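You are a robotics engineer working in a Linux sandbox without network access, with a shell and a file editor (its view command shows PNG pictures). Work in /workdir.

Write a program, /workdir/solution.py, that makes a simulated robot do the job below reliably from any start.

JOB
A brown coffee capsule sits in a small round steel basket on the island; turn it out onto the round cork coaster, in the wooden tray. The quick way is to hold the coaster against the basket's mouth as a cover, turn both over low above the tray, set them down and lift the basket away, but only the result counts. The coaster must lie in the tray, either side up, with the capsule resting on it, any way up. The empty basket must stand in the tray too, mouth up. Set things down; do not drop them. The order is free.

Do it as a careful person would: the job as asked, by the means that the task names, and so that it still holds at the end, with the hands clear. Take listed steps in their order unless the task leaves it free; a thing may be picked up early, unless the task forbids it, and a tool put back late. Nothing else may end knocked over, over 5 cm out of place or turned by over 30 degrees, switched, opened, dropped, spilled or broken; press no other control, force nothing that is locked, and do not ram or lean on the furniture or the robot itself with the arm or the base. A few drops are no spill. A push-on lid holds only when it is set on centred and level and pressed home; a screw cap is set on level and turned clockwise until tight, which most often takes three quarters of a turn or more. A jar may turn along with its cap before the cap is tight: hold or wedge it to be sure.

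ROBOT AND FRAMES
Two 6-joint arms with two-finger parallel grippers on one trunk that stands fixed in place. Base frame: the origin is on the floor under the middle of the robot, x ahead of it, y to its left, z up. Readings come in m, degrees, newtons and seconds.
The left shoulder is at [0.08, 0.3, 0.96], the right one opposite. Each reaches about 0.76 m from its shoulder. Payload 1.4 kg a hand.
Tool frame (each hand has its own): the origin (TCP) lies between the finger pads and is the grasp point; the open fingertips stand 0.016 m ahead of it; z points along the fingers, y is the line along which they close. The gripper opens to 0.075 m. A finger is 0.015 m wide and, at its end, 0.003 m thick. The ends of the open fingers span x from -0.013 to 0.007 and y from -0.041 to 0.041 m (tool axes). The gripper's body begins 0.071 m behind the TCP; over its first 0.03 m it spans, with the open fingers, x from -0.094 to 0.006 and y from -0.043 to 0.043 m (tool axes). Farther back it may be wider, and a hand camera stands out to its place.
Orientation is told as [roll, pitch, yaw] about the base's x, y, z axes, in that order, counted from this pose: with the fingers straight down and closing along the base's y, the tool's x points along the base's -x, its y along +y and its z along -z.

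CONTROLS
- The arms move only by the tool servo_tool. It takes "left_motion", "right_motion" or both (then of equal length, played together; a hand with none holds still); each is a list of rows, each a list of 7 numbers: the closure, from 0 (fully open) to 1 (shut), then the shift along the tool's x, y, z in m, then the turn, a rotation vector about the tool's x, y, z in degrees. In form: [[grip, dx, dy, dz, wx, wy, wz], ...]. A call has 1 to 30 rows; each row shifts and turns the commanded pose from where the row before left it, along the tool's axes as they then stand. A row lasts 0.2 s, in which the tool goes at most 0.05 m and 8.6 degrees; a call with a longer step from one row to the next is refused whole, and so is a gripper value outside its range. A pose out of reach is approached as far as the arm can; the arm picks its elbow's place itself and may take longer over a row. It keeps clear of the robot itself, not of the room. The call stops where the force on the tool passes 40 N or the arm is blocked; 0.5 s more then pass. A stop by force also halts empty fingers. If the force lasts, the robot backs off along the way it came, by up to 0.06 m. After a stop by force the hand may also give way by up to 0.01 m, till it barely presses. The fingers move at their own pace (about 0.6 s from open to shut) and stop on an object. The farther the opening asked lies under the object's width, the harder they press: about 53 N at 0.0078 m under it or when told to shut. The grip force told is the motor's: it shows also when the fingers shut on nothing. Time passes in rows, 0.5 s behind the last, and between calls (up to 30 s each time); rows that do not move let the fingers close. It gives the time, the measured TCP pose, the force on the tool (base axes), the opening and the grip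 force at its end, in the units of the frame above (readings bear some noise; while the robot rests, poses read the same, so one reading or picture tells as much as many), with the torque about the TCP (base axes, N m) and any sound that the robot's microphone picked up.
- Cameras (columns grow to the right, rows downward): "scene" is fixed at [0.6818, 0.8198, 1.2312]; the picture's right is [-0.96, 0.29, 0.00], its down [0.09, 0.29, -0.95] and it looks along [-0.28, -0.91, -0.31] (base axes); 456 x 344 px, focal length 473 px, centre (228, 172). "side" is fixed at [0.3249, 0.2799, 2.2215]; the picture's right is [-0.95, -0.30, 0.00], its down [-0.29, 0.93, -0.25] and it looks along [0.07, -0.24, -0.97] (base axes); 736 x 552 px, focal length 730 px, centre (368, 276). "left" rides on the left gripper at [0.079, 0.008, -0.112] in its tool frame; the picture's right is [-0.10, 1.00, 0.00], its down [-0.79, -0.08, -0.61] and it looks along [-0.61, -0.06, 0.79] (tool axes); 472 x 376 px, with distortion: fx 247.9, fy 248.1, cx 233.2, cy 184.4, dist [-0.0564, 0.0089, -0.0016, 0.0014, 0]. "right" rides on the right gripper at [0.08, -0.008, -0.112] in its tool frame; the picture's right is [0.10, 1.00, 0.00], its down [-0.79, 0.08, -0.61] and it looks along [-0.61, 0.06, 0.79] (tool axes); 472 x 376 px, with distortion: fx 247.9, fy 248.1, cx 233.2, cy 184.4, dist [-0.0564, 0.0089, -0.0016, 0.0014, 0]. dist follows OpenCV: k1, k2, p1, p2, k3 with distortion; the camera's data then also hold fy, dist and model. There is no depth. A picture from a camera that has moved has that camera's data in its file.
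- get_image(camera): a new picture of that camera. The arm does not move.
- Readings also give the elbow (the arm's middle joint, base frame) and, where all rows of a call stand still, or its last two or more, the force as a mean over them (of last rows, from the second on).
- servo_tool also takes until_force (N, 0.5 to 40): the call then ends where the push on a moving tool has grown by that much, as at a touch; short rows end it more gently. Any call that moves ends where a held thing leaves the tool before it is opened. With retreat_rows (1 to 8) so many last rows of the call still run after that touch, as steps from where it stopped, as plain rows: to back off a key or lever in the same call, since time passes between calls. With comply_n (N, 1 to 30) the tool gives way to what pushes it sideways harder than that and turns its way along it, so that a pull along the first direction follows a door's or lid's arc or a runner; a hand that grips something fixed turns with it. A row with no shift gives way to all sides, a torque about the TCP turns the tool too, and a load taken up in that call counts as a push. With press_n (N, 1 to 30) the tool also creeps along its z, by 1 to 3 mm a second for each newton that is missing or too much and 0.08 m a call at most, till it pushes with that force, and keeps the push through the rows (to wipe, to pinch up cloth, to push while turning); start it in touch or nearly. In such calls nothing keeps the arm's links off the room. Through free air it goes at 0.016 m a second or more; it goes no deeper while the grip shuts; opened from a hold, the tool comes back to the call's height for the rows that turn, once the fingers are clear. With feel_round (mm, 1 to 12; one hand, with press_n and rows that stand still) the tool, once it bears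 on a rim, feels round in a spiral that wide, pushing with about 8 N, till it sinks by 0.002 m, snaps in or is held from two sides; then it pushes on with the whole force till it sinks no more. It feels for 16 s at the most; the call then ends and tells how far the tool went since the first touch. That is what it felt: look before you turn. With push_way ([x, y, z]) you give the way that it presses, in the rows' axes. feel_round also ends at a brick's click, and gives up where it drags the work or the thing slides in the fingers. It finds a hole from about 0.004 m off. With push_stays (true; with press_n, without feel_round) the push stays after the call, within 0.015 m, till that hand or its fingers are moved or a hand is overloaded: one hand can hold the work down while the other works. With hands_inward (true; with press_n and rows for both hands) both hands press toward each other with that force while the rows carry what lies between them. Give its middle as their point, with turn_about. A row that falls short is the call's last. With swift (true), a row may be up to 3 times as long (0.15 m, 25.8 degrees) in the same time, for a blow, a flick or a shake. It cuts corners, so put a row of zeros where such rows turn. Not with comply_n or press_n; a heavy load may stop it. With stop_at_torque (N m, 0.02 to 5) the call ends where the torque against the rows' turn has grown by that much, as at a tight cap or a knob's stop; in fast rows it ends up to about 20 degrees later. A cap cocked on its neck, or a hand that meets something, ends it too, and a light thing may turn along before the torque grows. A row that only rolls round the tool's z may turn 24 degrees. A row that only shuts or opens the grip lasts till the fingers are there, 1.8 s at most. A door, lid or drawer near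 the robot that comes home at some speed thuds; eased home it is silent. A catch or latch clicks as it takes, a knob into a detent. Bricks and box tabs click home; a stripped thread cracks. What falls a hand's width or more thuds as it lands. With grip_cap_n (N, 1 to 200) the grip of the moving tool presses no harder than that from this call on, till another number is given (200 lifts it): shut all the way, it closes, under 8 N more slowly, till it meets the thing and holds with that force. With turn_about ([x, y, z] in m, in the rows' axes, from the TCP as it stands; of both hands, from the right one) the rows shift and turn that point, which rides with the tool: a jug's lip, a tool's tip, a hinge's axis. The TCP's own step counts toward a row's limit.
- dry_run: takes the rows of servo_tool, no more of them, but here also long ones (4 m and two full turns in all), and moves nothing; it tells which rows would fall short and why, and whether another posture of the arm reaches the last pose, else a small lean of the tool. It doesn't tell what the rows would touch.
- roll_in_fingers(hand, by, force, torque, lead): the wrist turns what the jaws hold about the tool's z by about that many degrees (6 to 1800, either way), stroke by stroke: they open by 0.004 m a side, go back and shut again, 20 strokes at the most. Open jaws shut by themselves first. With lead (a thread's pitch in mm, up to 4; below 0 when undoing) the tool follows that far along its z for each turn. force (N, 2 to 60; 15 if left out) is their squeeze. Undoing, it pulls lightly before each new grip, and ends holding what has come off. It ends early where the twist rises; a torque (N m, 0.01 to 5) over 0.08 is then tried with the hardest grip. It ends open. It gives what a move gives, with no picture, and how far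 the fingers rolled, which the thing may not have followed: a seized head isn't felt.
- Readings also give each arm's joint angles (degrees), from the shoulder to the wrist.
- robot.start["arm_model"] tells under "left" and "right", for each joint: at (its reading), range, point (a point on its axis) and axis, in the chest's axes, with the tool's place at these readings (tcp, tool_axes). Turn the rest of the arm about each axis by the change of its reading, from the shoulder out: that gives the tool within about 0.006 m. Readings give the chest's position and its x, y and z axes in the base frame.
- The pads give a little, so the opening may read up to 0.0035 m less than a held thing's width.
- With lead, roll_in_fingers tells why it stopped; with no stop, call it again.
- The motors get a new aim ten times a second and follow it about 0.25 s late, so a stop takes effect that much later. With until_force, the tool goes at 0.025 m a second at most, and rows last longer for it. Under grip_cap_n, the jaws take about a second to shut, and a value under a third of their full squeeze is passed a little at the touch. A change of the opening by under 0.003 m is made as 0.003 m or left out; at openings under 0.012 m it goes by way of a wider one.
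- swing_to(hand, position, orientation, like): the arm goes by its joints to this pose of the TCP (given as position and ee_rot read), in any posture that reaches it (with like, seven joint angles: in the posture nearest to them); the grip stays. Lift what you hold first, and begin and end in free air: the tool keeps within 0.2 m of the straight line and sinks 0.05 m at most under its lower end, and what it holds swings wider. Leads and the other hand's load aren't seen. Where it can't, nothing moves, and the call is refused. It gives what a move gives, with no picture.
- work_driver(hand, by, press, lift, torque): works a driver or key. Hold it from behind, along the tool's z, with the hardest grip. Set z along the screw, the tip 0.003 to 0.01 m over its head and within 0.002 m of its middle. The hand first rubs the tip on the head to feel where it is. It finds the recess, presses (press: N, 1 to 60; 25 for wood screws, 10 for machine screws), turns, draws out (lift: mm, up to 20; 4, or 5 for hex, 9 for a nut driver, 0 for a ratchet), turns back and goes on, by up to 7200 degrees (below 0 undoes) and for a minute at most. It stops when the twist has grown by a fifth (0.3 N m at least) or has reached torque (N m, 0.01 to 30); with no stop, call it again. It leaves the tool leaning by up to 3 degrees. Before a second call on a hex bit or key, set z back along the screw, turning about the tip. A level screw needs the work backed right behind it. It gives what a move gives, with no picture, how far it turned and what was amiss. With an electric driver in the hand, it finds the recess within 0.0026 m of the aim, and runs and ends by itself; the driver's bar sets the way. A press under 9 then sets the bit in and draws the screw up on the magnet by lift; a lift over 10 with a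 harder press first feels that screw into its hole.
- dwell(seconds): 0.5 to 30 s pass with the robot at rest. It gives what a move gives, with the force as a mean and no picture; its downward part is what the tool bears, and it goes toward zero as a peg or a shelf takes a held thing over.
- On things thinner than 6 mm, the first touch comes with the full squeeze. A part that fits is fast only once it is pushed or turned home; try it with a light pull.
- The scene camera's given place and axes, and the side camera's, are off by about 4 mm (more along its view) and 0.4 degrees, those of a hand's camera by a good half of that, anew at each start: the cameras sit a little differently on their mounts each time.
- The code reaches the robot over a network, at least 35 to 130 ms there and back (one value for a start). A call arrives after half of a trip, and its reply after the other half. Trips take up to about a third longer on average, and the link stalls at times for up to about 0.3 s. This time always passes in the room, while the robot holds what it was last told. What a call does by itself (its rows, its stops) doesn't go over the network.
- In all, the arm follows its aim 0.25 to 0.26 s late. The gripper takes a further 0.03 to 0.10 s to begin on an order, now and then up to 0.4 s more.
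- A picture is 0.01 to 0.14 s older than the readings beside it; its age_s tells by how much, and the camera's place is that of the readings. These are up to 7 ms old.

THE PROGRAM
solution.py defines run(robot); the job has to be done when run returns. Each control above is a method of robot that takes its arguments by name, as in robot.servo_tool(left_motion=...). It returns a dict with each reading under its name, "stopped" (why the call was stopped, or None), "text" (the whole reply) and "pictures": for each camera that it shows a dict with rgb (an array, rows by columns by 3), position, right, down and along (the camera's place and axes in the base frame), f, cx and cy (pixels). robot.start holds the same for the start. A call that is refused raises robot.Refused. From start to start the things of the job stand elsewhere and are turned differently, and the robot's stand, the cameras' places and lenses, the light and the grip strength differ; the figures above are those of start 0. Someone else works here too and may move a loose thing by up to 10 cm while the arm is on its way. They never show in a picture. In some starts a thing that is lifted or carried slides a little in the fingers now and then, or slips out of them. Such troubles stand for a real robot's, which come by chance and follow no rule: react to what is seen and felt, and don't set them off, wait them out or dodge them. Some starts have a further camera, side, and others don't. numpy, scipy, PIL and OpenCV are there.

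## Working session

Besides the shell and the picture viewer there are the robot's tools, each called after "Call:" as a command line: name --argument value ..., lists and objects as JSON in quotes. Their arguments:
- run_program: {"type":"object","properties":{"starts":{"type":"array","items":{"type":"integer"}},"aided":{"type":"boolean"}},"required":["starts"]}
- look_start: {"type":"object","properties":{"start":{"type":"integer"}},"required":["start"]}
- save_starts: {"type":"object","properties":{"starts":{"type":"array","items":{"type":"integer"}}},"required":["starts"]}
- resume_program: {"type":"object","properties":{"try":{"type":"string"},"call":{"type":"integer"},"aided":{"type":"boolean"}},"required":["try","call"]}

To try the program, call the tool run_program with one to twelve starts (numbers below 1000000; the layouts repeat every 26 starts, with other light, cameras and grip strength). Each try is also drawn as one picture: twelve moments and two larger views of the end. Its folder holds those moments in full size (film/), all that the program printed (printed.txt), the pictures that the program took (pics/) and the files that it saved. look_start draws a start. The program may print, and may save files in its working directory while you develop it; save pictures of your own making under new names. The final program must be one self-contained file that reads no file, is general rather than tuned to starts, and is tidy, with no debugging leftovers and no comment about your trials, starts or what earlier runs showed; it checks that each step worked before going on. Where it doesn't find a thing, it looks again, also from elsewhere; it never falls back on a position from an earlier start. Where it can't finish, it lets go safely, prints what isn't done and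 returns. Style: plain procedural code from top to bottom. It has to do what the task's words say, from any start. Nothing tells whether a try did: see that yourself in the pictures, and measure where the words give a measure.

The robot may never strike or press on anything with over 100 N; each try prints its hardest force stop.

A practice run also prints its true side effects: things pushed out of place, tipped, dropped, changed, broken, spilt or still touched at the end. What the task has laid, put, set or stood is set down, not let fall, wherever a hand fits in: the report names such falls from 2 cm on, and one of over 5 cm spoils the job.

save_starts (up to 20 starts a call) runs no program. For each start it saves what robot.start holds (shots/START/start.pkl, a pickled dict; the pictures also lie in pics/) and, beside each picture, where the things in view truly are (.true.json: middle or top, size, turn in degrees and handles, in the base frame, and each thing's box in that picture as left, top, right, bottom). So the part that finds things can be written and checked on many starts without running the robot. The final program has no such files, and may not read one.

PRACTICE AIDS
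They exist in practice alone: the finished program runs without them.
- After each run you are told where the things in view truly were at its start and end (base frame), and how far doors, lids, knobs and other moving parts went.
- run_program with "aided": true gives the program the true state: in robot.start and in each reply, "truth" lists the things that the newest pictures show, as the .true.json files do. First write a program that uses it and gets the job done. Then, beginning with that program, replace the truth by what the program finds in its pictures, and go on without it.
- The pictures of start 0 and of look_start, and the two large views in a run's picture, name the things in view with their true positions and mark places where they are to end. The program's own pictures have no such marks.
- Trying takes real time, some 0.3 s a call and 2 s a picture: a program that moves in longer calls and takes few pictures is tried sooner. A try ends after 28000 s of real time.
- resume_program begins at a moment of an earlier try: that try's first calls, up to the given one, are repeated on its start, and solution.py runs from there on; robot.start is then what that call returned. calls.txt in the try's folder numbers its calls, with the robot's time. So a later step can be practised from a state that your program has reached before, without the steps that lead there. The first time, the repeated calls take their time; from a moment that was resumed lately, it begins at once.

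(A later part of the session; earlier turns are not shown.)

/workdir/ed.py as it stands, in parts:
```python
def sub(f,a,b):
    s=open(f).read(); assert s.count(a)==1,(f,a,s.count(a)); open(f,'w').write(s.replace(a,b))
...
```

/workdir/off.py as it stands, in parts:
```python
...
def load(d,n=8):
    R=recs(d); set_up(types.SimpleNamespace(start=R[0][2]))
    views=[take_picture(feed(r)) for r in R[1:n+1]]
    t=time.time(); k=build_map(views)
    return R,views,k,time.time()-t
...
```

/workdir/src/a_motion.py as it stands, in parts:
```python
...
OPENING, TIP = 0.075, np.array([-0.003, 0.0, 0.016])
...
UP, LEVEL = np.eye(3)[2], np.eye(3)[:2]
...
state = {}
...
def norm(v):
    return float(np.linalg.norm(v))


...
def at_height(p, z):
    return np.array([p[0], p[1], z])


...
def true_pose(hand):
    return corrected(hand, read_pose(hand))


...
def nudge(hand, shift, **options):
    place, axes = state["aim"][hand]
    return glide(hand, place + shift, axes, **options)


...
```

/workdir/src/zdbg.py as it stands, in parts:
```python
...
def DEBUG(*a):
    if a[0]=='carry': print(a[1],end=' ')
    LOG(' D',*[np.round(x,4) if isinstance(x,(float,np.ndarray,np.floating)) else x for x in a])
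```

Call:
run_program --starts '[5200,5205,5206,5208,5209,5210,5213,5216,5218,5219,5220,5221]' --aided false

```text
start 5200: the program ran to its end; ended at 202 s after 161 calls; force stops 0; side effects: none; picture: runs/022_start5200/film.png
truly, at the start (base frame, m): cork coaster middle [0.541, -0.309, 0.878], turned 172.0 degrees; wooden tray top [0.52, 0.199, 0.884], turned -89.0 degrees; coffee capsule middle [0.56, -0.12, 0.892], turned -90.0 degrees; moka basket middle [0.56, -0.12, 0.888], turned -90.0 degrees; wooden tray middle [0.52, 0.199, 0.895], turned -89.0 degrees
truly, at the end (base frame, m): cork coaster middle [0.535, 0.252, 0.887], turned -162.0 degrees; wooden tray top [0.52, 0.199, 0.884], turned -89.0 degrees; coffee capsule middle [0.54, 0.251, 0.904], turned -64.0 degrees; moka basket middle [0.474, 0.113, 0.897], turned -90.0 degrees; wooden tray middle [0.52, 0.199, 0.895], turned -89.0 degrees

start 5205: the program ran to its end; ended at 185 s after 148 calls; force stops 0; side effects: none; picture: runs/022_start5205/film.png
truly, at the start (base frame, m): cork coaster middle [0.468, -0.233, 0.878], turned 53.0 degrees; wooden tray top [0.479, 0.241, 0.884], turned 80.0 degrees; coffee capsule middle [0.51, -0.07, 0.892], turned -90.0 degrees; moka basket middle [0.51, -0.07, 0.888], turned -90.0 degrees; wooden tray middle [0.479, 0.241, 0.895], turned 80.0 degrees; egg middle [0.733, -0.267, 0.9], turned 167.0 degrees; egg middle [0.745, -0.323, 0.9], turned 157.0 degrees; earthenware dish middle [0.75, -0.29, 0.891], turned 85.0 degrees
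truly, at the end (base frame, m): cork coaster middle [0.498, 0.28, 0.887], turned 78.0 degrees; wooden tray top [0.479, 0.241, 0.884], turned 80.0 degrees; coffee capsule middle [0.507, 0.276, 0.904], turned -121.0 degrees; moka basket middle [0.408, 0.153, 0.897], turned -89.0 degrees; wooden tray middle [0.479, 0.241, 0.895], turned 80.0 degrees

start 5206: the program ran to its end; ended at 187 s after 140 calls; force stops 0; side effects: none; picture: runs/022_start5206/film.png
truly, at the start (base frame, m): cork coaster middle [0.485, -0.188, 0.878], turned -58.0 degrees; wooden tray top [0.429, 0.196, 0.884], turned 79.0 degrees; coffee capsule middle [0.46, -0.07, 0.892], turned -90.0 degrees; moka basket middle [0.46, -0.07, 0.888], turned -90.0 degrees; wooden tray middle [0.429, 0.196, 0.895], turned 79.0 degrees; egg middle [0.695, -0.323, 0.9], turned 157.0 degrees; egg middle [0.683, -0.267, 0.9], turned 167.0 degrees; teaspoon middle [0.68, -0.45, 0.877], turned -21.0 degrees; earthenware dish middle [0.7, -0.29, 0.891], turned 85.0 degrees
truly, at the end (base frame, m): cork coaster middle [0.445, 0.236, 0.887], turned -39.0 degrees; wooden tray top [0.429, 0.196, 0.884], turned 78.0 degrees; coffee capsule middle [0.453, 0.235, 0.904], turned -54.0 degrees; moka basket middle [0.364, 0.114, 0.897], turned -76.0 degrees; wooden tray middle [0.429, 0.196, 0.895], turned 78.0 degrees

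start 5208: the program ran to its end; ended at 188 s after 140 calls; force stops 0; side effects: none; picture: runs/022_start5208/film.png
truly, at the start (base frame, m): cork coaster middle [0.515, -0.183, 0.878], turned 5.0 degrees; wooden tray top [0.526, 0.31, 0.884], turned -100.0 degrees; coffee capsule middle [0.56, -0.02, 0.892], turned -90.0 degrees; moka basket middle [0.56, -0.02, 0.888], turned -90.0 degrees; wooden tray middle [0.526, 0.31, 0.895], turned -100.0 degrees
truly, at the end (base frame, m): cork coaster middle [0.548, 0.346, 0.887], turned 44.0 degrees; wooden tray top [0.526, 0.31, 0.884], turned -100.0 degrees; coffee capsule middle [0.557, 0.344, 0.904], turned -44.0 degrees; moka basket middle [0.473, 0.223, 0.897], turned -57.0 degrees; wooden tray middle [0.526, 0.31, 0.895], turned -100.0 degrees

start 5209: the program ran to its end; ended at 210 s after 167 calls; force stops 0; side effects: none; picture: runs/022_start5209/film.png
truly, at the start (base frame, m): cork coaster middle [0.476, -0.304, 0.878], turned 59.0 degrees; wooden tray top [0.51, 0.2, 0.884], turned -90.0 degrees; coffee capsule middle [0.51, -0.12, 0.892], turned -90.0 degrees; moka basket middle [0.51, -0.12, 0.888], turned -90.0 degrees; wooden tray middle [0.51, 0.2, 0.895], turned -90.0 degrees; egg middle [0.733, -0.317, 0.9], turned 167.0 degrees; egg middle [0.745, -0.373, 0.9], turned 157.0 degrees; earthenware dish middle [0.75, -0.34, 0.891], turned 85.0 degrees
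truly, at the end (base frame, m): cork coaster middle [0.526, 0.241, 0.887], turned 85.0 degrees; wooden tray top [0.51, 0.2, 0.884], turned -90.0 degrees; coffee capsule middle [0.531, 0.237, 0.904], turned -73.0 degrees; moka basket middle [0.459, 0.105, 0.897], turned -88.0 degrees; wooden tray middle [0.51, 0.2, 0.895], turned -90.0 degrees

start 5210: the program ran to its end; ended at 186 s after 146 calls; force stops 0; side effects: none; picture: runs/022_start5210/film.png
truly, at the start (base frame, m): cork coaster middle [0.425, -0.244, 0.878], turned -22.0 degrees; wooden tray top [0.488, 0.229, 0.884], turned -98.0 degrees; coffee capsule middle [0.51, -0.07, 0.892], turned -90.0 degrees; moka basket middle [0.51, -0.07, 0.888], turned -90.0 degrees; wooden tray middle [0.488, 0.229, 0.895], turned -98.0 degrees; egg middle [0.733, -0.267, 0.9], turned 167.0 degrees; egg middle [0.745, -0.323, 0.9], turned 157.0 degrees; earthenware dish middle [0.75, -0.29, 0.891], turned 85.0 degrees
truly, at the end (base frame, m): cork coaster middle [0.502, 0.273, 0.887], turned 3.0 degrees; wooden tray top [0.488, 0.229, 0.884], turned -98.0 degrees; coffee capsule middle [0.508, 0.27, 0.904], turned -71.0 degrees; moka basket middle [0.417, 0.14, 0.897], turned -95.0 degrees; wooden tray middle [0.488, 0.229, 0.895], turned -98.0 degrees

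start 5213: the program ran to its end; ended at 190 s after 149 calls; force stops 0; side effects: none; picture: runs/022_start5213/film.png
truly, at the start (base frame, m): cork coaster middle [0.505, -0.284, 0.878], turned -115.0 degrees; wooden tray top [0.46, 0.2, 0.884], turned -90.0 degrees; coffee capsule middle [0.46, -0.12, 0.892], turned -90.0 degrees; moka basket middle [0.46, -0.12, 0.888], turned -90.0 degrees; wooden tray middle [0.46, 0.2, 0.895], turned -90.0 degrees; egg middle [0.683, -0.317, 0.9], turned 167.0 degrees; egg middle [0.695, -0.373, 0.9], turned 157.0 degrees; earthenware dish middle [0.7, -0.34, 0.891], turned 85.0 degrees; teaspoon middle [0.68, -0.5, 0.877], turned -21.0 degrees; egg middle [0.732, -0.325, 0.901], turned -50.0 degrees
truly, at the end (base frame, m): cork coaster middle [0.478, 0.243, 0.887], turned -94.0 degrees; wooden tray top [0.46, 0.2, 0.884], turned -90.0 degrees; coffee capsule middle [0.487, 0.241, 0.904], turned -61.0 degrees; moka basket middle [0.417, 0.106, 0.897], turned -81.0 degrees; wooden tray middle [0.46, 0.2, 0.895], turned -90.0 degrees

start 5216: the program ran to its end; ended at 212 s after 166 calls; force stops 0; side effects: none; picture: runs/022_start5216/film.png
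truly, at the start (base frame, m): cork coaster middle [0.585, -0.251, 0.878], turned 127.0 degrees; wooden tray top [0.517, 0.229, 0.884], turned 89.0 degrees; coffee capsule middle [0.56, -0.07, 0.892], turned -90.0 degrees; moka basket middle [0.56, -0.07, 0.888], turned -90.0 degrees; wooden tray middle [0.517, 0.229, 0.895], turned 89.0 degrees
truly, at the end (base frame, m): cork coaster middle [0.532, 0.279, 0.887], turned 157.0 degrees; wooden tray top [0.517, 0.229, 0.884], turned 89.0 degrees; coffee capsule middle [0.537, 0.275, 0.904], turned -75.0 degrees; moka basket middle [0.464, 0.138, 0.897], turned -95.0 degrees; wooden tray middle [0.517, 0.229, 0.895], turned 89.0 degrees

start 5218: the program ran to its end; ended at 206 s after 138 calls; force stops 0; side effects: coaster on the floor; coaster was dropped, not set down; cork coaster was let fall 85 cm into its place; picture: runs/022_start5218/film.png
truly, at the start (base frame, m): cork coaster middle [0.584, -0.231, 0.878], turned 0.0 degrees; wooden tray top [0.49, 0.216, 0.884], turned -83.0 degrees; coffee capsule middle [0.51, -0.07, 0.892], turned -90.0 degrees; moka basket middle [0.51, -0.07, 0.888], turned -90.0 degrees; wooden tray middle [0.49, 0.216, 0.895], turned -83.0 degrees; egg middle [0.733, -0.267, 0.9], turned 167.0 degrees; egg middle [0.745, -0.323, 0.9], turned 157.0 degrees; earthenware dish middle [0.75, -0.29, 0.891], turned 85.0 degrees
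truly, at the end (base frame, m): cork coaster middle [0.348, -0.214, 0.003], turned 151.0 degrees; wooden tray top [0.49, 0.216, 0.884], turned -83.0 degrees; coffee capsule middle [0.45, 0.128, 0.901], turned -51.0 degrees; moka basket middle [0.454, 0.125, 0.897], turned -65.0 degrees; wooden tray middle [0.49, 0.216, 0.895], turned -83.0 degrees
Not done: the coaster was not seen to lie in the tray.
Not done: the capsule was not seen to rest on the coaster.

start 5219: the program ran to its end; ended at 179 s after 141 calls; force stops 0; side effects: none; picture: runs/022_start5219/film.png
truly, at the start (base frame, m): cork coaster middle [0.377, -0.232, 0.878], turned -21.0 degrees; wooden tray top [0.453, 0.215, 0.884], turned 89.0 degrees; coffee capsule middle [0.46, -0.07, 0.892], turned -90.0 degrees; moka basket middle [0.46, -0.07, 0.888], turned -90.0 degrees; wooden tray middle [0.453, 0.215, 0.895], turned 89.0 degrees; egg middle [0.695, -0.323, 0.9], turned 157.0 degrees; egg middle [0.683, -0.267, 0.9], turned 167.0 degrees; teaspoon middle [0.68, -0.45, 0.877], turned -21.0 degrees; earthenware dish middle [0.7, -0.29, 0.891], turned 85.0 degrees
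truly, at the end (base frame, m): cork coaster middle [0.469, 0.26, 0.887], turned 10.0 degrees; wooden tray top [0.453, 0.215, 0.884], turned 89.0 degrees; coffee capsule middle [0.476, 0.257, 0.904], turned -78.0 degrees; moka basket middle [0.404, 0.118, 0.897], turned -87.0 degrees; wooden tray middle [0.453, 0.215, 0.895], turned 89.0 degrees

start 5220: the program ran to its end; ended at 219 s after 164 calls; force stops 0; side effects: none; picture: runs/022_start5220/film.png
truly, at the start (base frame, m): cork coaster middle [0.57, -0.274, 0.878], turned -55.0 degrees; wooden tray top [0.51, 0.2, 0.884], turned -90.0 degrees; coffee capsule middle [0.51, -0.12, 0.892], turned -90.0 degrees; moka basket middle [0.51, -0.12, 0.888], turned -90.0 degrees; wooden tray middle [0.51, 0.2, 0.895], turned -90.0 degrees; egg middle [0.733, -0.317, 0.9], turned 167.0 degrees; egg middle [0.745, -0.373, 0.9], turned 157.0 degrees; earthenware dish middle [0.75, -0.34, 0.891], turned 85.0 degrees
truly, at the end (base frame, m): cork coaster middle [0.531, 0.243, 0.887], turned -25.0 degrees; wooden tray top [0.51, 0.2, 0.884], turned -90.0 degrees; coffee capsule middle [0.536, 0.239, 0.904], turned -69.0 degrees; moka basket middle [0.454, 0.103, 0.897], turned -92.0 degrees; wooden tray middle [0.51, 0.2, 0.895], turned -90.0 degrees

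start 5221: the program ran to its end; ended at 197 s after 144 calls; force stops 0; side effects: none; picture: runs/022_start5221/film.png
truly, at the start (base frame, m): cork coaster middle [0.479, -0.194, 0.878], turned 71.0 degrees; wooden tray top [0.482, 0.222, 0.884], turned 90.0 degrees; coffee capsule middle [0.51, -0.07, 0.892], turned -90.0 degrees; moka basket middle [0.51, -0.07, 0.888], turned -90.0 degrees; wooden tray middle [0.482, 0.222, 0.895], turned 90.0 degrees; egg middle [0.733, -0.267, 0.9], turned 167.0 degrees; egg middle [0.745, -0.323, 0.9], turned 157.0 degrees; earthenware dish middle [0.75, -0.29, 0.891], turned 85.0 degrees
truly, at the end (base frame, m): cork coaster middle [0.502, 0.268, 0.887], turned 102.0 degrees; wooden tray top [0.482, 0.222, 0.884], turned 90.0 degrees; coffee capsule middle [0.507, 0.27, 0.904], turned -140.0 degrees; moka basket middle [0.432, 0.127, 0.897], turned -91.0 degrees; wooden tray middle [0.482, 0.222, 0.895], turned 90.0 degrees
```

View /workdir/runs/022_start5218/film.png

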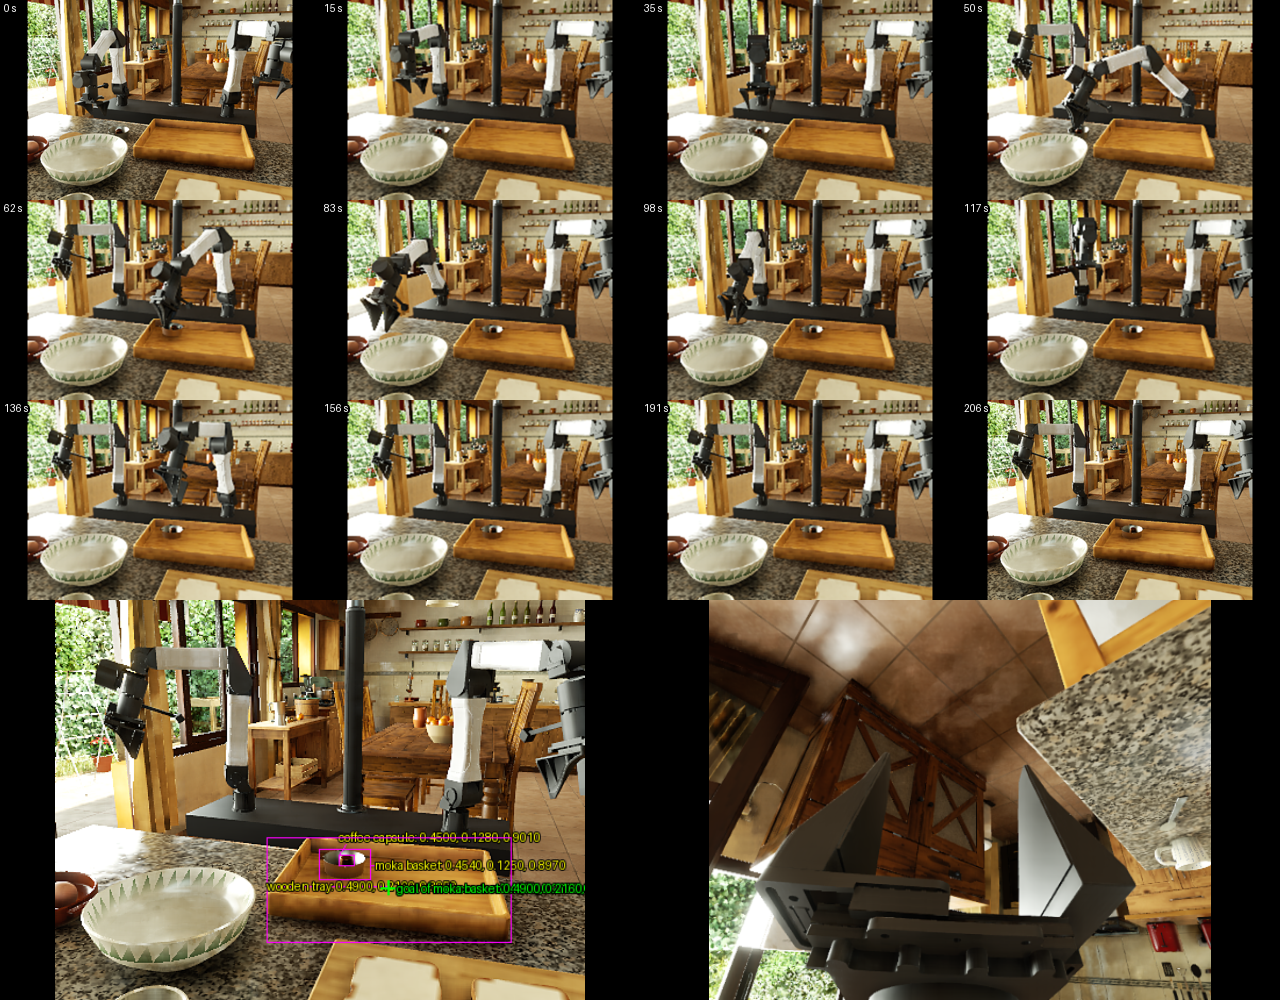

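```bash
cd /workdir && cat runs/022_start5218/calls.txt | cut -c1-200; ls runs/022_start5218 runs/022_start5218/pics; cat show.py; cat lg.sh; cat b.sh
```

```text
1 1.8 s servo_tool
2 3.5 s servo_tool
3 3.5 s get_image
4 5.5 s servo_tool
5 5.5 s get_image
6 8.3 s servo_tool
7 8.4 s get_image
8 10.2 s servo_tool
9 10.2 s get_image
10 14.6 s servo_tool
11 15.8 s servo_tool
12 15.8 s get_image
13 17.8 s servo_tool
14 17.9 s get_image
15 20.4 s servo_tool
16 20.5 s get_image
17 22.3 s servo_tool
18 22.3 s get_image
19 26.7 s servo_tool
20 35.2 s servo_tool
21 35.3 s get_image
22 39.6 s servo_tool
23 44.2 s servo_tool
24 44.2 s get_image
25 46.1 s servo_tool
26 46.1 s get_image
27 47.3 s servo_tool
28 48.0 s servo_tool
29 48.8 s servo_tool
30 50.4 s servo_tool
31 51.1 s servo_tool
32 51.9 s servo_tool
33 52.6 s servo_tool
34 53.6 s servo_tool
35 55.8 s servo_tool
36 59.3 s servo_tool
37 60.0 s servo_tool
38 61.6 s servo_tool
39 62.3 s servo_tool
40 63.1 s servo_tool
41 63.8 s servo_tool
42 64.6 s servo_tool
43 65.4 s servo_tool
44 66.1 s servo_tool
45 67.1 s servo_tool
46 68.4 s servo_tool
47 69.6 s servo_tool
48 71.3 s servo_tool
49 71.3 s get_image
50 75.5 s servo_tool
51 78.7 s servo_tool
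52 78.8 s get_image
53 80.5 s servo_tool
54 80.5 s get_image
55 82.7 s servo_tool
56 82.7 s get_image
57 84.3 s servo_tool
58 85.1 s servo_tool
59 85.8 s servo_tool
60 87.4 s servo_tool
61 88.2 s servo_tool
62 89.0 s servo_tool
63 89.8 s servo_tool
64 90.6 s servo_tool
65 91.3 s servo_tool
66 92.1 s servo_tool
67 92.2 s get_image
68 98.5 s servo_tool
69 98.5 s get_image
70 100.9 s servo_tool
71 100.9 s get_image
72 102.8 s servo_tool
73 102.9 s get_image
74 104.6 s servo_tool
75 104.6 s get_image
76 106.1 s servo_tool
77 106.2 s get_image
78 107.6 s servo_tool
79 108.6 s servo_tool
80 109.9 s servo_tool
81 110.9 s servo_tool
82 112.5 s servo_tool
83 112.5 s get_image
84 114.5 s servo_tool
85 114.5 s get_image
86 117.1 s servo_tool
87 117.1 s get_image
88 120.3 s servo_tool
89 120.3 s get_image
90 122.6 s servo_tool
91 122.6 s get_image
92 127.9 s servo_tool
93 130.0 s servo_tool
94 130.0 s get_image
95 132.5 s servo_tool
96 132.6 s get_image
97 135.7 s servo_tool
98 135.7 s get_image
99 137.9 s servo_tool
100 138.0 s get_image
101 142.4 s servo_tool
102 142.4 s get_image
103 144.9 s servo_tool
104 144.9 s get_image
105 148.1 s servo_tool
106 148.1 s get_image
107 150.3 s servo_tool
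108 150.4 s get_image
109 156.1 s servo_tool
110 158.0 s servo_tool
111 158.1 s get_image
112 160.5 s servo_tool
113 160.6 s get_image
114 163.7 s servo_tool
115 163.8 s get_image
116 166.0 s servo_tool
117 166.1 s get_image
118 171.3 s servo_tool
119 174.7 s servo_tool
120 174.7 s get_image
121 177.2 s servo_tool
122 177.2 s get_image
123 179.6 s servo_tool
124 179.7 s get_image
125 182.7 s servo_tool
126 182.8 s get_image
127 185.0 s servo_tool
128 185.1 s get_image
129 190.8 s servo_tool
130 192.7 s servo_tool
131 192.8 s get_image
132 195.3 s servo_tool
133 195.3 s get_image
134 198.4 s servo_tool
135 198.4 s get_image
136 200.8 s servo_tool
137 200.8 s get_image
138 206.1 s servo_tool
runs/022_start5218:
calls.txt
film
film.png
pics
printed.txt
solution.py

runs/022_start5218/pics:
000_left.json
000_left.png
000_right.json
000_right.png
000_scene.json
000_scene.png
000_side.json
000_side.png
003_left.json
003_left.png
006_left.json
006_left.png
008_left.json
008_left.png
010_left.json
010_left.png
014_right.json
014_right.png
016_right.json
016_right.png
019_right.json
019_right.png
021_right.json
021_right.png
026_right.json
026_right.png
030_left.json
030_left.png
032_left.json
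032_left.png
059_left.json
059_left.png
063_right.json
063_right.png
065_right.json
065_right.png
068_right.json
068_right.png
080_right.json
080_right.png
083_right.json
083_right.png
085_right.json
085_right.png
087_right.json
087_right.png
090_right.json
090_right.png
092_right.json
092_right.png
099_right.json
099_right.png
101_right.json
101_right.png
104_right.json
104_right.png
106_right.json
106_right.png
108_right.json
108_right.png
112_left.json
112_left.png
114_left.json
114_left.png
117_left.json
117_left.png
119_left.json
119_left.png
121_left.json
121_left.png
124_left.json
124_left.png
126_left.json
126_left.png
128_left.json
128_left.png
132_right.json
132_right.png
134_right.json
134_right.png
136_right.json
136_right.png
139_right.json
139_right.png
142_left.json
142_left.png
145_left.json
145_left.png
147_left.json
147_left.png
149_left.json
149_left.png
151_left.json
151_left.png
155_right.json
155_right.png
157_right.json
157_right.png
159_right.json
159_right.png
161_right.json
161_right.png
# python3 show.py ncols run:idx,idx ...
import sys,pickle,cv2,numpy as np
ims=[]
for a in sys.argv[2:]:
    d,idx=a.split(':')
    for i in idx.split(','):
        r=pickle.load(open('runs/%s/p%03d.pkl'%(d,int(i)+1),'rb')); im=r[2]['pictures'][r[1]]['rgb'][:280,:,::-1].copy()
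        cv2.putText(im,'%s %s %s'%(d,i,r[0]),(3,272),0,.5,(0,255,0),1); ims.append(im)
n=int(sys.argv[1])
while len(ims)%n: ims.append(ims[0]*0)
cv2.imwrite('v/t.png',np.vstack([np.hstack(ims[i:i+n]) for i in range(0,len(ims),n)]))
grep -v -e '^     [lr] t=' -e '^  PIC' -e ' -9.0' -e 'basket fits' runs/$1/log.txt
cat src/[a-y]_*.py src/zdbg.py > solution.py; python3 -m pyflakes solution.py 2>/dev/null; python3 -c "import ast;ast.parse(open('solution.py').read())"
```

```bash
cd /workdir && cat > pv.py <<'E'
import sys,cv2,numpy as np,glob
n=int(sys.argv[1]); d=sys.argv[2]; ims=[]
for i in sys.argv[3].split(','):
    f=glob.glob('runs/%s/pics/%03d_*.png'%(d,int(i)))[0]
    im=cv2.imread(f)[:290].copy(); cv2.putText(im,f[-13:],(3,282),0,.5,(0,255,0),1); ims.append(im)
while len(ims)%n: ims.append(ims[0]*0)
cv2.imwrite('v/t.png',np.vstack([np.hstack(ims[i:i+n]) for i in range(0,len(ims),n)]))
E
python3 pv.py 3 022_start5218 63,65,68,80,83,85,87,90,92; cat src/zdbg.py; cat sm.py
```

```text
import pickle, time
np.set_printoptions(precision=4,suppress=True,linewidth=170)
DBG={'n':0,'T':{},'lines':[],'snaps':True}
NAMES={'basket':'moka basket','coaster':'cork coaster','capsule':'coffee capsule'}
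def LOG(*a):
    with open('log.txt','a') as f: print(*a,file=f)
def DEBUG_move(h):
    r=state['reading']; p,R=true_pose(h); cp,cR=true_aim(h)
    LOG(f"     {h[0]} t={r['time_s']:.1f} p={p} lag={((p-cp)*1000).round(1)} w={r[h+'_width']} gf={r[h+'_gripper_force']} {(r['stopped'] or '')[:200]}")
    extra=[l for l in r['text'].split('\n') if not l.startswith(('time_s','left_','right_','chest','left joints','right joints','stopped'))]
    if extra: LOG('  TEXT',extra)
    if r['stopped'] or extra: print('t=%.0f'%r['time_s'],(r['stopped'] or '')[:90],str(extra)[:90])
def DEBUG_pic(c,r,tag=''):
    DBG['n']+=1
    pickle.dump((tag,c,r,state['reading'],{k:state.get(k) for k in ('at','edge','tray','rest')}),open('p%03d.pkl'%DBG['n'],'wb'))
    for t in r.get('truth',[]):
        o=DBG['T'].get(t['name'])
        if o and 'centre' in t and t['name']=='wooden tray' and norm(np.array(o['centre'])-t['centre'])>.004: LOG('TRAY MOVED',o['centre'],t['centre']); print('TRAY MOVED',o['centre'],t['centre'])
    DBG['T'].update({t['name']+('T' if 'top' in t else ''):t for t in r.get('truth',[])}); LOG('  PIC',DBG['n']-1,c,tag)
def DEBUG_start(): DEBUG_pic('start',state['robot'].start)
def DEBUG_true(thing):
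    t=DBG['T'].get(NAMES[thing]); return '' if t is None else f"true {t['centre']} yaw {t['yaw']} tilt {t['tilt']}"
def DEBUG_snap(h,tag):
    DBG['last']=tag
    if DBG['snaps'] and DBG['T']:
        DEBUG_pic(h,state['robot'].get_image(camera=h),tag); LOG('SNAP',tag,'w',width(h),DEBUG_true(tag.split()[0]))
    return True
def DEBUG_found(thing): LOG('FOUND',thing,state['at'][thing],DEBUG_true(thing))
def DEBUG(*a):
    if a[0]=='carry': print(a[1],end=' ')
    LOG(' D',*[np.round(x,4) if isinstance(x,(float,np.ndarray,np.floating)) else x for x in a])
# python3 sm.py 'run globs' : one line per run with the events
import sys,re,glob,numpy as np
for d in sorted(sum([glob.glob('runs/'+p) for p in sys.argv[1].split()],[])):
    ev=[]; last={}; pulled=False; prev=''
    for l in open(d+'/log.txt'):
        m=re.search(r'true \[([^\]]*)\] yaw (\S+) tilt (\S+)',l); w=l.split()
        if l.startswith(' D carry'): ev.append('|'+w[2])
        if l.startswith(' D basket by'): ev.append('%s %.0f'%(w[3],float(w[4])))
        if 'TEXT' in l or 'TRAY' in l: ev.append(l.strip()[:80])
        if re.match(r'     [lr] t=',l) and l.split('gf=')[1].split()[1:]: ev.append('STOP '+' '.join(l.split('gf=')[1].split()[1:])[:70])
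        if l.startswith(' D still') and 'None' in l: ev.append('lost')
        if l.startswith(' D pull'): pulled=True; ev.append('pull'+('TOP' if 'True' in l else ''))
        if l.startswith(' D left'): ev[-1]+=' %.0f'%(float(w[-1])*1e3); pulled=True
        if l.startswith(' D sight'): ev.append('sight %s'%w[-1][:4])
        if l.startswith('FOUND') and w[2]=='None': ev.append('NONE '+w[1])
        if m:
            th=w[1]; p=np.array(eval(m.group(1)))
            if l.startswith('SNAP'):
                if w[2]=='behind': pulled=True; ev.append('pull')
                if w[2]=='around' and th=='coaster': ev.append('x%.0f'%(((p[0]-.31+.01)%.05-.01)*1e3))
                if w[2]=='gripped': ev.append('grip w%.1f d%.0f'%(float(w[4])*1e3,np.linalg.norm((p-last[th])[:2])*1e3))
                if w[2] in('lifted','carried','inboard','laid','down'):
                    ex={'basket':0,'capsule':0,'coaster':{'inboard':27,'carried':29,'laid':36,'down':0}.get(w[2],0)}[th]
                    if abs(float(m.group(3))-ex)>4: ev.append('%s tilt %s'%(w[2],m.group(3)))
            elif th in last and np.linalg.norm((p-last[th])[:2])>.015 and not pulled and not(th=='capsule' and last[th][1]<0): ev.append('MOVED %s %s'%(th,(p-last[th])[:2].round(3)))
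            if l.startswith('FOUND') and not prev.startswith(' D still'): pulled=False
            last[th]=p
        prev=l
    print(d[5:],'; '.join(ev))
```

View /workdir/v/t.png

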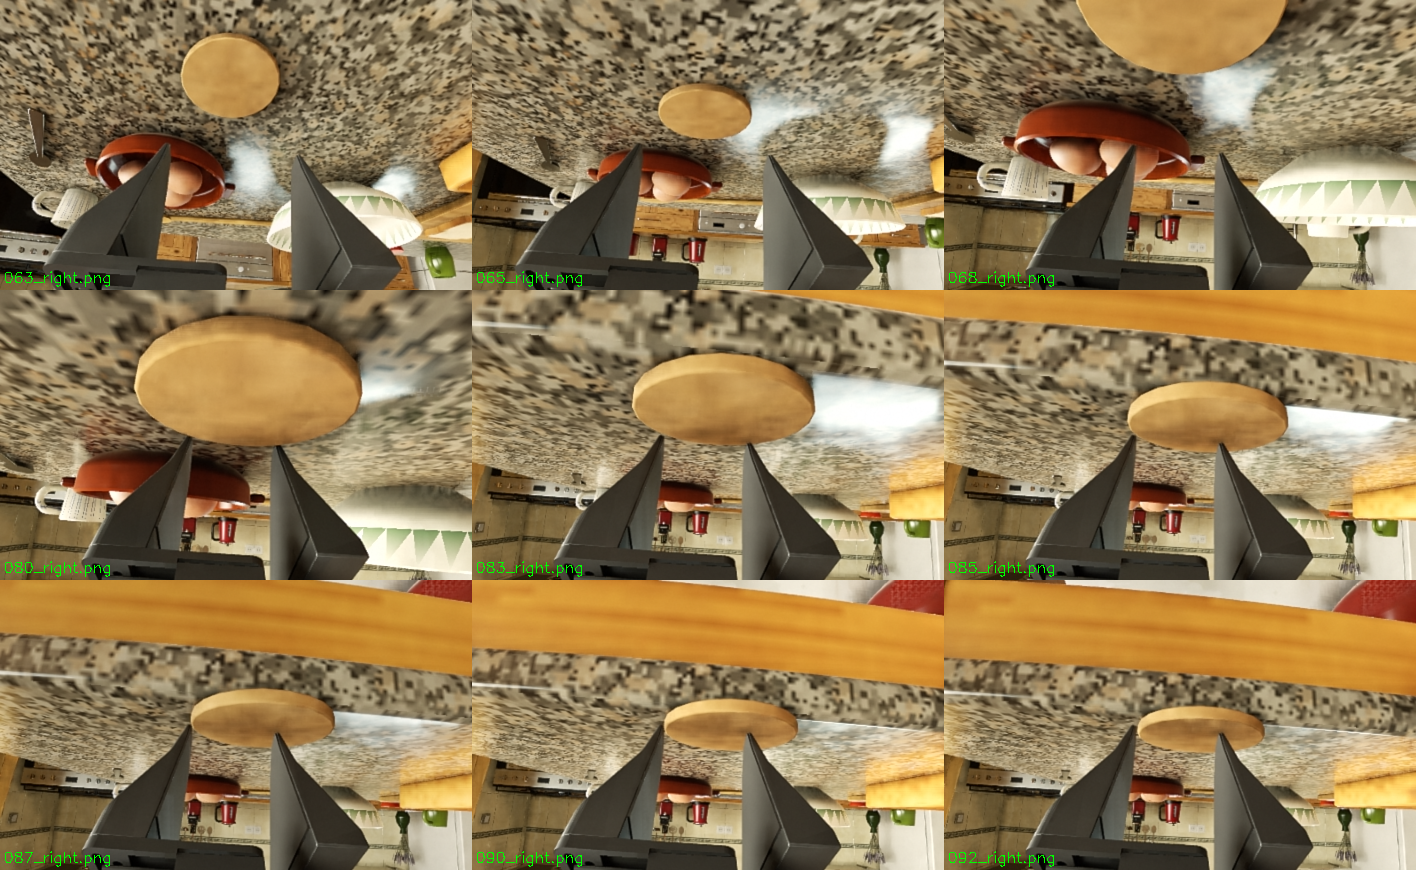

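```bash
cd /workdir && cp solution.py final_022.py && sh b.sh && sed -n '/^def plan_pull/,/^def sideways/p' src/d_steps.py; cat ed.py
```

```text
def plan_pull(hand, foot, goal):
    """The tool's axes, its offset from the coaster, its opening and the goal of a pull, or None.

    Two fingertips go behind the rim. Shut and turned sideways they reach farther, which does for a short pull."""
    way = heading(bearing(goal - foot))
    for spin, opening, behind, end in ((0, 0.049, 0.055, goal), (-90, 0.0, 0.06, foot + 0.08 * way)):
        for lean in (20, 30, 10, 40, 0, 45):
            axes = attitude(bearing(-way), lean, spin)
            offset = -behind * way - axes @ TIP
            places = [p + offset + z * UP for p, z in ((foot, 0), (foot, 0.035), (end, 0), (end, 0.08))]
            if inside_tray(foot - behind * way) < -0.045 and reachable(hand, places, axes):
                return axes, offset, opening, end
    return None


def pull_coaster(goal):
    """Draw the coaster over the island toward a place with the fingertips, the last part by sight."""
    hand, way = "right", heading(bearing(goal - state["at"]["coaster"]))
    pull = plan_pull(hand, state["at"]["coaster"], goal)
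    if pull is None:
        return False
    axes, offset, opening, goal = pull
    first = come_over(hand, "coaster", axes, offset, opening)
    if (first is not None and move(hand, first + 0.005 * UP, axes, step=0.008) and feel(hand, -UP, first)
            and look_again(hand, "coaster") < 0.012):
        DEBUG("pull", opening == 0)
        distance = max((goal - state["at"]["coaster"]) @ way, 0.0)
        pulled = nudge(hand, (distance + 0.004) * way, step=0.008)
        state["at"]["coaster"] = state["at"]["coaster"] + (distance - 0.012) * way
        for _ in range(5):
            if not (pulled and look_again(hand, "coaster") < 0.03):
                break
            distance = (goal - state["at"]["coaster"]) @ way
            DEBUG("left", distance)
            pulled = distance > 0.002 and opening > 0 and nudge(hand, 0.85 * distance * way, step=0.004)
        lag = true_pose(hand)[0] - true_aim(hand)[0]
        nudge(hand, at_height(lag, 0.004) - 0.008 * way, step=0.01)
    rise(hand)
    return True


def coaster_to_edge():
    """Draw the coaster partly over the island's edge, where the left hand can take it by its faces."""
    for _ in range(6):
        foot, inward = state["at"]["coaster"], state["edge"][1]
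        if foot is None or inside_tray(foot) > 0:
            return False
        if inside_edge(foot) < 0.018:
            return True
        goals = [foot + (0.0135 - inside_edge(foot)) * inward]
        lane = np.array([foot[0], np.clip(foot[1], *PINCH_LANE), TOP])
        if apart(lane, foot) > 0.03 and inside_edge(foot) > COASTER_R:
            goals.insert(0, lane + (0.06 - inside_edge(lane)) * inward)
        if not any(pull_coaster(goal) for goal in goals):
            return False
        locate("coaster")
    return False


def sideways(azimuth, dip):
def sub(f,a,b):
    s=open(f).read(); assert s.count(a)==1,(f,a,s.count(a)); open(f,'w').write(s.replace(a,b))
def between(f,a,b,new):
    s=open(f).read(); i=s.index(a); j=s.index(b,i) if b else len(s); open(f,'w').write(s[:i]+new+s[j:])
A,B,C,D='src/a_motion.py','src/b_map.py','src/c_find.py','src/d_steps.py'
```

Call:
run_program --starts '[5218]' --aided true

```text
start 5218: the program ran to its end; ended at 190 s after 159 calls; force stops 0; side effects: none; picture: runs/023_start5218/film.png
truly, at the start (base frame, m): cork coaster middle [0.584, -0.231, 0.878], turned 0.0 degrees; wooden tray top [0.49, 0.216, 0.884], turned -83.0 degrees; coffee capsule middle [0.51, -0.07, 0.892], turned -90.0 degrees; moka basket middle [0.51, -0.07, 0.888], turned -90.0 degrees; wooden tray middle [0.49, 0.216, 0.895], turned -83.0 degrees; egg middle [0.733, -0.267, 0.9], turned 167.0 degrees; egg middle [0.745, -0.323, 0.9], turned 157.0 degrees; earthenware dish middle [0.75, -0.29, 0.891], turned 85.0 degrees
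truly, at the end (base frame, m): cork coaster middle [0.499, 0.259, 0.887], turned 38.0 degrees; wooden tray top [0.49, 0.216, 0.884], turned -83.0 degrees; coffee capsule middle [0.507, 0.259, 0.904], turned -47.0 degrees; moka basket middle [0.453, 0.125, 0.897], turned -60.0 degrees; wooden tray middle [0.49, 0.216, 0.895], turned -83.0 degrees
basket coaster capsule
```

```bash
cd /workdir && python3 sm.py '023_*'; awk '/D carry coaster/,/D sight/' runs/023_start5218/log.txt | cut -c1-170 | head -70; python3 - <<'E'
import json,glob
for i in (68,80,83,85,87,90,92):
    j=json.load(open(glob.glob('/workdir/runs/022_start5218/pics/%03d_right.json'%i)[0])); print(i,j['position'],j['along'])
E
```

```text
023_start5218 |basket; left 36; grip w5.4 d9; |coaster; pull 28 2 0; sight 0.50; sight 0.73; x13; grip w6.1 d5; |capsule; grip w24.5 d1
 D carry coaster
     r t=80.6 p=[ 0.5347 -0.2153  0.9655] lag=[ -1.9  -1.1 -12.9] w=0.0751 gf=0.0 
  PIC 19 right 
 D look 516 [ -9.7  -1.1 -11.8   0.2   1.5  -0.2]
 D coaster island [ 0.587 -0.213  0.882] 0.9588 0.6389
 D still coaster [ 0.0001 -0.0028  0.    ]
FOUND coaster [ 0.591  -0.2138  0.875 ] true [0.584, -0.231, 0.878] yaw 0.0 tilt 0
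     r t=83.0 p=[ 0.6332 -0.211   0.921 ] lag=[-0.9  0.6  3.3] w=0.0493 gf=0.0 
  PIC 20 right 
 D look 415 [-5.6  5.6 -2.4  0.5  0.2  0.1]
 D coaster island [ 0.587  -0.2118  0.882 ] 0.9664 0.6086
 D still coaster [-0.0028  0.0007  0.    ]
FOUND coaster [ 0.5882 -0.2131  0.875 ] true [0.584, -0.231, 0.878] yaw 0.0 tilt 0
     r t=84.6 p=[ 0.6333 -0.2083  0.9127] lag=[ 0.1  1.9 -4.6] w=0.0493 gf=0.2 
     r t=85.4 p=[ 0.6325 -0.2099  0.9129] lag=[ 1.5  2.4 -8.9] w=0.0493 gf=0.0 
     r t=86.2 p=[ 0.6316 -0.2109  0.9171] lag=[ 2.1  2.2 -9.1] w=0.0493 gf=0.0 
     r t=87.7 p=[ 0.6345 -0.2108  0.8976] lag=[2.9 0.2 8. ] w=0.0493 gf=0.1 
     r t=88.5 p=[ 0.6339 -0.2098  0.8922] lag=[2.3 1.2 5.6] w=0.0493 gf=0.2 
     r t=89.2 p=[ 0.6341 -0.21    0.8902] lag=[2.4 1.  6.6] w=0.0493 gf=0.0 
     r t=90.0 p=[ 0.6342 -0.2103  0.8898] lag=[2.5 0.7 9.2] w=0.0493 gf=0.1 
     r t=90.8 p=[ 0.6342 -0.2104  0.8897] lag=[ 2.5  0.6 12.1] w=0.0493 gf=0.1 
     r t=91.5 p=[ 0.634  -0.2101  0.89  ] lag=[2.4 0.9 3.3] w=0.0493 gf=0.1 
  PIC 21 right 
 D look 212 [-4.8  5.1 -1.1  0.6 -0.1  0.1]
 D coaster island [ 0.5882 -0.2131  0.882 ] 0.9477 0.5667
 D still coaster [0.0034 0.0003 0.    ]
FOUND coaster [ 0.5917 -0.2129  0.875 ] true [0.584, -0.231, 0.878] yaw 0.0 tilt 0
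 D pull False
     r t=97.9 p=[ 0.4356 -0.2259  0.8929] lag=[16.9  0.1  6.9] w=0.0493 gf=0.3 
  PIC 22 right 
 D look 141 [-1.2 -1.5  2.3  0.6 -0.4 -0.1]
 D coaster island [ 0.4067 -0.2335  0.882 ] 0.9618 0.6246
 D still coaster [ 0.0165 -0.0107  0.    ]
FOUND coaster [ 0.4112 -0.2342  0.875 ] true [0.401, -0.243, 0.878] yaw 8.0 tilt 0
 D left 0.0279
     r t=100.1 p=[ 0.4128 -0.2348  0.8959] lag=[14.2 -0.6  6.9] w=0.0493 gf=0.2 
  PIC 23 right 
 D look 118 [-0.5 -2.1  2.4  0.6 -0.5 -0.1]
 D coaster island [ 0.3832 -0.2382  0.882 ] 0.8843 0.4857
 D still coaster [-0.0256 -0.0029  0.    ]
FOUND coaster [ 0.3857 -0.2371  0.875 ] true [0.375, -0.245, 0.878] yaw 9.0 tilt 0
 D left 0.0022
     r t=101.2 p=[ 0.4119 -0.2351  0.8957] lag=[14.4 -0.2  6.6] w=0.0493 gf=0.5 
  PIC 24 right 
 D look 120 [-0.5 -2.3  2.5  0.6 -0.5 -0. ]
 D coaster island [ 0.3817 -0.2371  0.882 ] 0.8723 0.5286
 D still coaster [-0.002   0.0006  0.    ]
FOUND coaster [ 0.3837 -0.2366  0.875 ] true [0.373, -0.245, 0.879] yaw 9.0 tilt 0
 D left 0.0002
     r t=102.8 p=[ 0.4188 -0.2355  0.892 ] lag=[-1.4 -0.7 -0.8] w=0.0493 gf=0.0 
     r t=104.1 p=[ 0.4199 -0.2355  0.9622] lag=[ 0.1 -0.6 -7.5] w=0.0493 gf=0.0 
     r t=105.1 p=[ 0.4205 -0.2353  0.964 ] lag=[ 0.7 -0.4 -5.7] w=0.0751 gf=0.1 
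     r t=106.7 p=[ 0.3917 -0.2364  0.976 ] lag=[-0.1 -1.  -2.9] w=0.0751 gf=0.1 
  PIC 25 right 
 D look 723 [ 1.5 -1.1 -1.3 -0.5 -0.6  0.2]
 D coaster island [ 0.3817 -0.2366  0.882 ] 0.9302 0.5959
FOUND coaster [ 0.3844 -0.2357  0.875 ] true [0.373, -0.245, 0.878] yaw 9.0 tilt 0
     r t=109.6 p=[ 0.2427 -0.5239  1.0375] lag=[ 2.6 -3.4 -1.4] w=0.0751 gf=0.0 
     l t=114.6 p=[ 0.3848 -0.1153  1.0181] lag=[-2.   1.8  0.1] w=0.0751 gf=0.2 
     l t=116.8 p=[ 0.3163 -0.2026  0.9764] lag=[-0.4 -0.3  7. ] w=0.0751 gf=0.0 
  PIC 26 left 
 D look 215 [18.5  5.6 -6.6  2.1 -0.1  0.6]
 D sight [-0.0011 -0.0017 -0.0014] 0.5087
68 [0.5037, -0.2346, 0.9656] [0.973, 0.0585, -0.2231]
80 [0.4983, -0.2405, 0.9239] [0.9662, 0.0541, -0.2519]
83 [0.2934, -0.2529, 0.9264] [0.972, 0.0568, -0.2282]
85 [0.2691, -0.255, 0.9257] [0.9731, 0.0518, -0.2245]
87 [0.2506, -0.2558, 0.9265] [0.9718, 0.0545, -0.2297]
90 [0.2377, -0.2559, 0.9265] [0.9716, 0.0565, -0.2297]
92 [0.2275, -0.2567, 0.9258] [0.9726, 0.056, -0.2255]
```

```bash
cd /workdir && cat > pl.py <<'E'
import sys,re,glob,numpy as np
for d in sorted(sum([glob.glob('runs/'+p) for p in sys.argv[1].split()],[])):
    try: L=open(d+'/log.txt').read().split('\n')
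    except: continue
    p=lag=None; out=[]; z0=None; rest=np.zeros(3)
    for l in L:
        m=re.match(r'     r t=\S+ p=\[([^\]]*)\] lag=\[([^\]]*)\]',l)
        if m: p=np.array(m.group(1).split(),float); lag=np.array(m.group(2).split(),float)
        if l.startswith(' D look'):
            r=np.array(re.search(r'\[([^\]]*)\]',l).group(1).split(),float)[:3]/1e3
            if p is not None: p=p+r-rest
            rest=r
        if l.startswith('FOUND coaster ['): c=np.array(re.search(r'\[([^\]]*)\]',l).group(1).split(),float)
        if l.startswith(' D pull'): z0=p[2]; x0=p[0]; out.append('| z0 %.1f x0 %.2f:'%((z0-.875)*1e3,x0))
        if l.startswith(' D left'): out.append('(dz %.1f lag %.0f,%.0f gap %.0f left %.0f)'%((p[2]-z0)*1e3,lag[0],lag[2],np.linalg.norm((p-c)[:2])*1e3,float(l.split()[-1])*1e3))
    print(d[5:],' '.join(out))
E
python3 pl.py '018_* 020_* 021_* 023_*' | cut -c1-260
```

```text
018_start1 | z0 13.0 x0 0.52: (dz 0.3 lag 11,3 gap 38 left 16) (dz 0.3 lag 12,3 gap 37 left 4) (dz 0.2 lag 12,3 gap 37 left 1) | z0 12.9 x0 0.54: (dz 0.5 lag 12,3 gap 38 left 17) (dz 0.5 lag 13,3 gap 37 left 4) (dz 0.6 lag 13,3 gap 37 left 0)
018_start10 | z0 16.4 x0 0.54: (dz -0.2 lag 8,2 gap 35 left 16) (dz -0.3 lag 9,2 gap 35 left 3) (dz -0.7 lag 8,2 gap 36 left -1) | z0 16.4 x0 0.47: (dz -0.3 lag 11,3 gap 35 left 19) (dz -0.2 lag 10,3 gap 35 left 3) (dz -0.4 lag 11,3 gap 35 left 1)
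018_start13 | z0 14.5 x0 0.45: (dz 0.3 lag 6,6 gap 33 left 16) (dz 0.0 lag 6,5 gap 34 left 3) (dz 0.1 lag 7,5 gap 34 left 1) | z0 13.3 x0 0.42: (dz 0.0 lag 6,6 gap 34 left 16) (dz 0.5 lag 7,6 gap 34 left 3) (dz 0.1 lag 7,6 gap 33 left 1) | z0 12.0 x0 0.42: (dz
018_start15 | z0 14.5 x0 0.45: (dz 0.8 lag 13,4 gap 39 left 18) (dz 0.9 lag 12,4 gap 38 left 4) (dz 0.8 lag 13,3 gap 38 left 1) | z0 14.9 x0 0.38: (dz 1.0 lag 5,3 gap 40 left 19) (dz 1.0 lag 5,3 gap 41 left 2) (dz 0.9 lag 6,3 gap 40 left 0) | z0 15.3 x0 0.43: 
018_start25 | z0 20.2 x0 0.43: (dz 1.9 lag 2,6 gap 29 left 20) (dz 3.0 lag 1,7 gap 27 left 5) (dz 3.0 lag 2,7 gap 27 left 1) | z0 20.6 x0 0.46: (dz 2.2 lag 7,8 gap 28 left 22) (dz 1.6 lag 7,7 gap 28 left 4) (dz 2.4 lag 6,8 gap 27 left 1) | z0 20.4 x0 0.46: (dz
018_start3 | z0 18.6 x0 0.47: (dz -0.4 lag 8,3 gap 34 left 22) (dz -0.0 lag 8,3 gap 34 left 4) (dz 0.1 lag 8,3 gap 34 left -0) | z0 18.4 x0 0.48: (dz 0.0 lag 11,3 gap 34 left 19) (dz 0.0 lag 9,3 gap 34 left 2)
018_start6 | z0 20.4 x0 0.54: (dz -0.5 lag 5,3 gap 30 left 18) (dz -0.3 lag 6,3 gap 30 left 4) (dz -0.5 lag 6,3 gap 30 left 0)
018_start8 
020_start606 
021_start53 | z0 20.4 x0 0.52: (dz -0.3 lag 9,3 gap 34 left 18) (dz -0.8 lag 10,3 gap 33 left 5) (dz -0.6 lag 9,3 gap 33 left 0)
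021_start56 | z0 16.1 x0 0.52: (dz -0.2 lag 9,2 gap 37 left 19) (dz 0.0 lag 7,2 gap 38 left -0) | z0 15.8 x0 0.48: (dz 0.0 lag 10,3 gap 37 left 19) (dz 0.0 lag 11,3 gap 37 left 4) (dz -0.1 lag 10,3 gap 37 left -0)
021_start59 | z0 18.1 x0 0.53: (dz 0.0 lag 12,3 gap 30 left 24) (dz 0.0 lag 11,3 gap 29 left 5) (dz 0.0 lag 12,3 gap 30 left 1)
021_start606 | z0 14.0 x0 0.57: (dz 0.2 lag 10,3 gap 35 left 19) (dz -0.1 lag 10,3 gap 35 left 3) (dz -0.1 lag 9,3 gap 35 left -0)
021_start63 | z0 16.5 x0 0.51: (dz 0.5 lag 10,4 gap 41 left 13) (dz 0.1 lag 9,4 gap 39 left 2) (dz 0.3 lag 8,4 gap 41 left -3)
021_start67 | z0 16.9 x0 0.45: (dz 0.6 lag 14,4 gap 37 left 21) (dz 0.3 lag 14,4 gap 36 left 4) (dz 0.5 lag 13,4 gap 36 left 0)
021_start74 | z0 16.1 x0 0.58: (dz -0.2 lag 8,4 gap 32 left 17) (dz -0.4 lag 7,3 gap 32 left 3) (dz -0.2 lag 8,4 gap 33 left 1) | z0 16.6 x0 0.46: (dz -0.5 lag 12,4 gap 35 left 21) (dz -0.2 lag 11,4 gap 34 left 4) (dz -0.6 lag 12,4 gap 34 left 1)
021_start76 | z0 16.2 x0 0.58: (dz 0.1 lag 8,3 gap 36 left 18) (dz -0.3 lag 9,3 gap 37 left 4) (dz 0.0 lag 9,3 gap 36 left 0) | z0 16.3 x0 0.46: (dz 0.0 lag 12,4 gap 37 left 19) (dz -0.2 lag 11,4 gap 36 left 2) (dz 0.1 lag 10,4 gap 35 left 0)
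023_start5218 | z0 16.3 x0 0.63: (dz 5.0 lag 17,7 gap 28 left 28) (dz 4.7 lag 14,7 gap 28 left 2) (dz 4.5 lag 14,7 gap 28 left 0)
```

```bash
cd /workdir && python3 - <<'E'
from ed import *
sub(D,'''    """Draw the coaster over the island toward a place with the fingertips, the last part by sight."""
''','''    """Draw the coaster over the island toward a place with the fingertips, the last part by sight.

    The fingertips bear lightly on the top so as not to ride over the rim, and never come up to the place itself."""
''')
sub(D,'''        pulled = nudge(hand, (distance + 0.004) * way, step=0.008)
''','''        pulled = nudge(hand, -0.008 * UP) and nudge(hand, (distance + 0.004) * way, step=0.008)
''')
sub(D,'''            distance = (goal - state["at"]["coaster"]) @ way
            DEBUG("left", distance)
''','''            tips = true_pose(hand)[0] + axes @ TIP
            distance = min((goal - state["at"]["coaster"]) @ way, (goal - tips) @ way - 0.025)
            DEBUG("left", distance)
''')
sub(D,'''        nudge(hand, at_height(lag, 0.004) - 0.008 * way, step=0.01)
''','''        nudge(hand, lag - 0.01 * way, step=0.01)
''')
E
python3 - <<'E'
s=open('/workdir/src/zdbg.py').read()
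s=s.replace("""gf={r[h+'_gripper_force']} {(r['stopped']""","""F={r[h+'_contact_force']} gf={r[h+'_gripper_force']} {(r['stopped']""")
open('/workdir/src/zdbg.py','w').write(s)
E
sh b.sh
```

```text
(no output)
```

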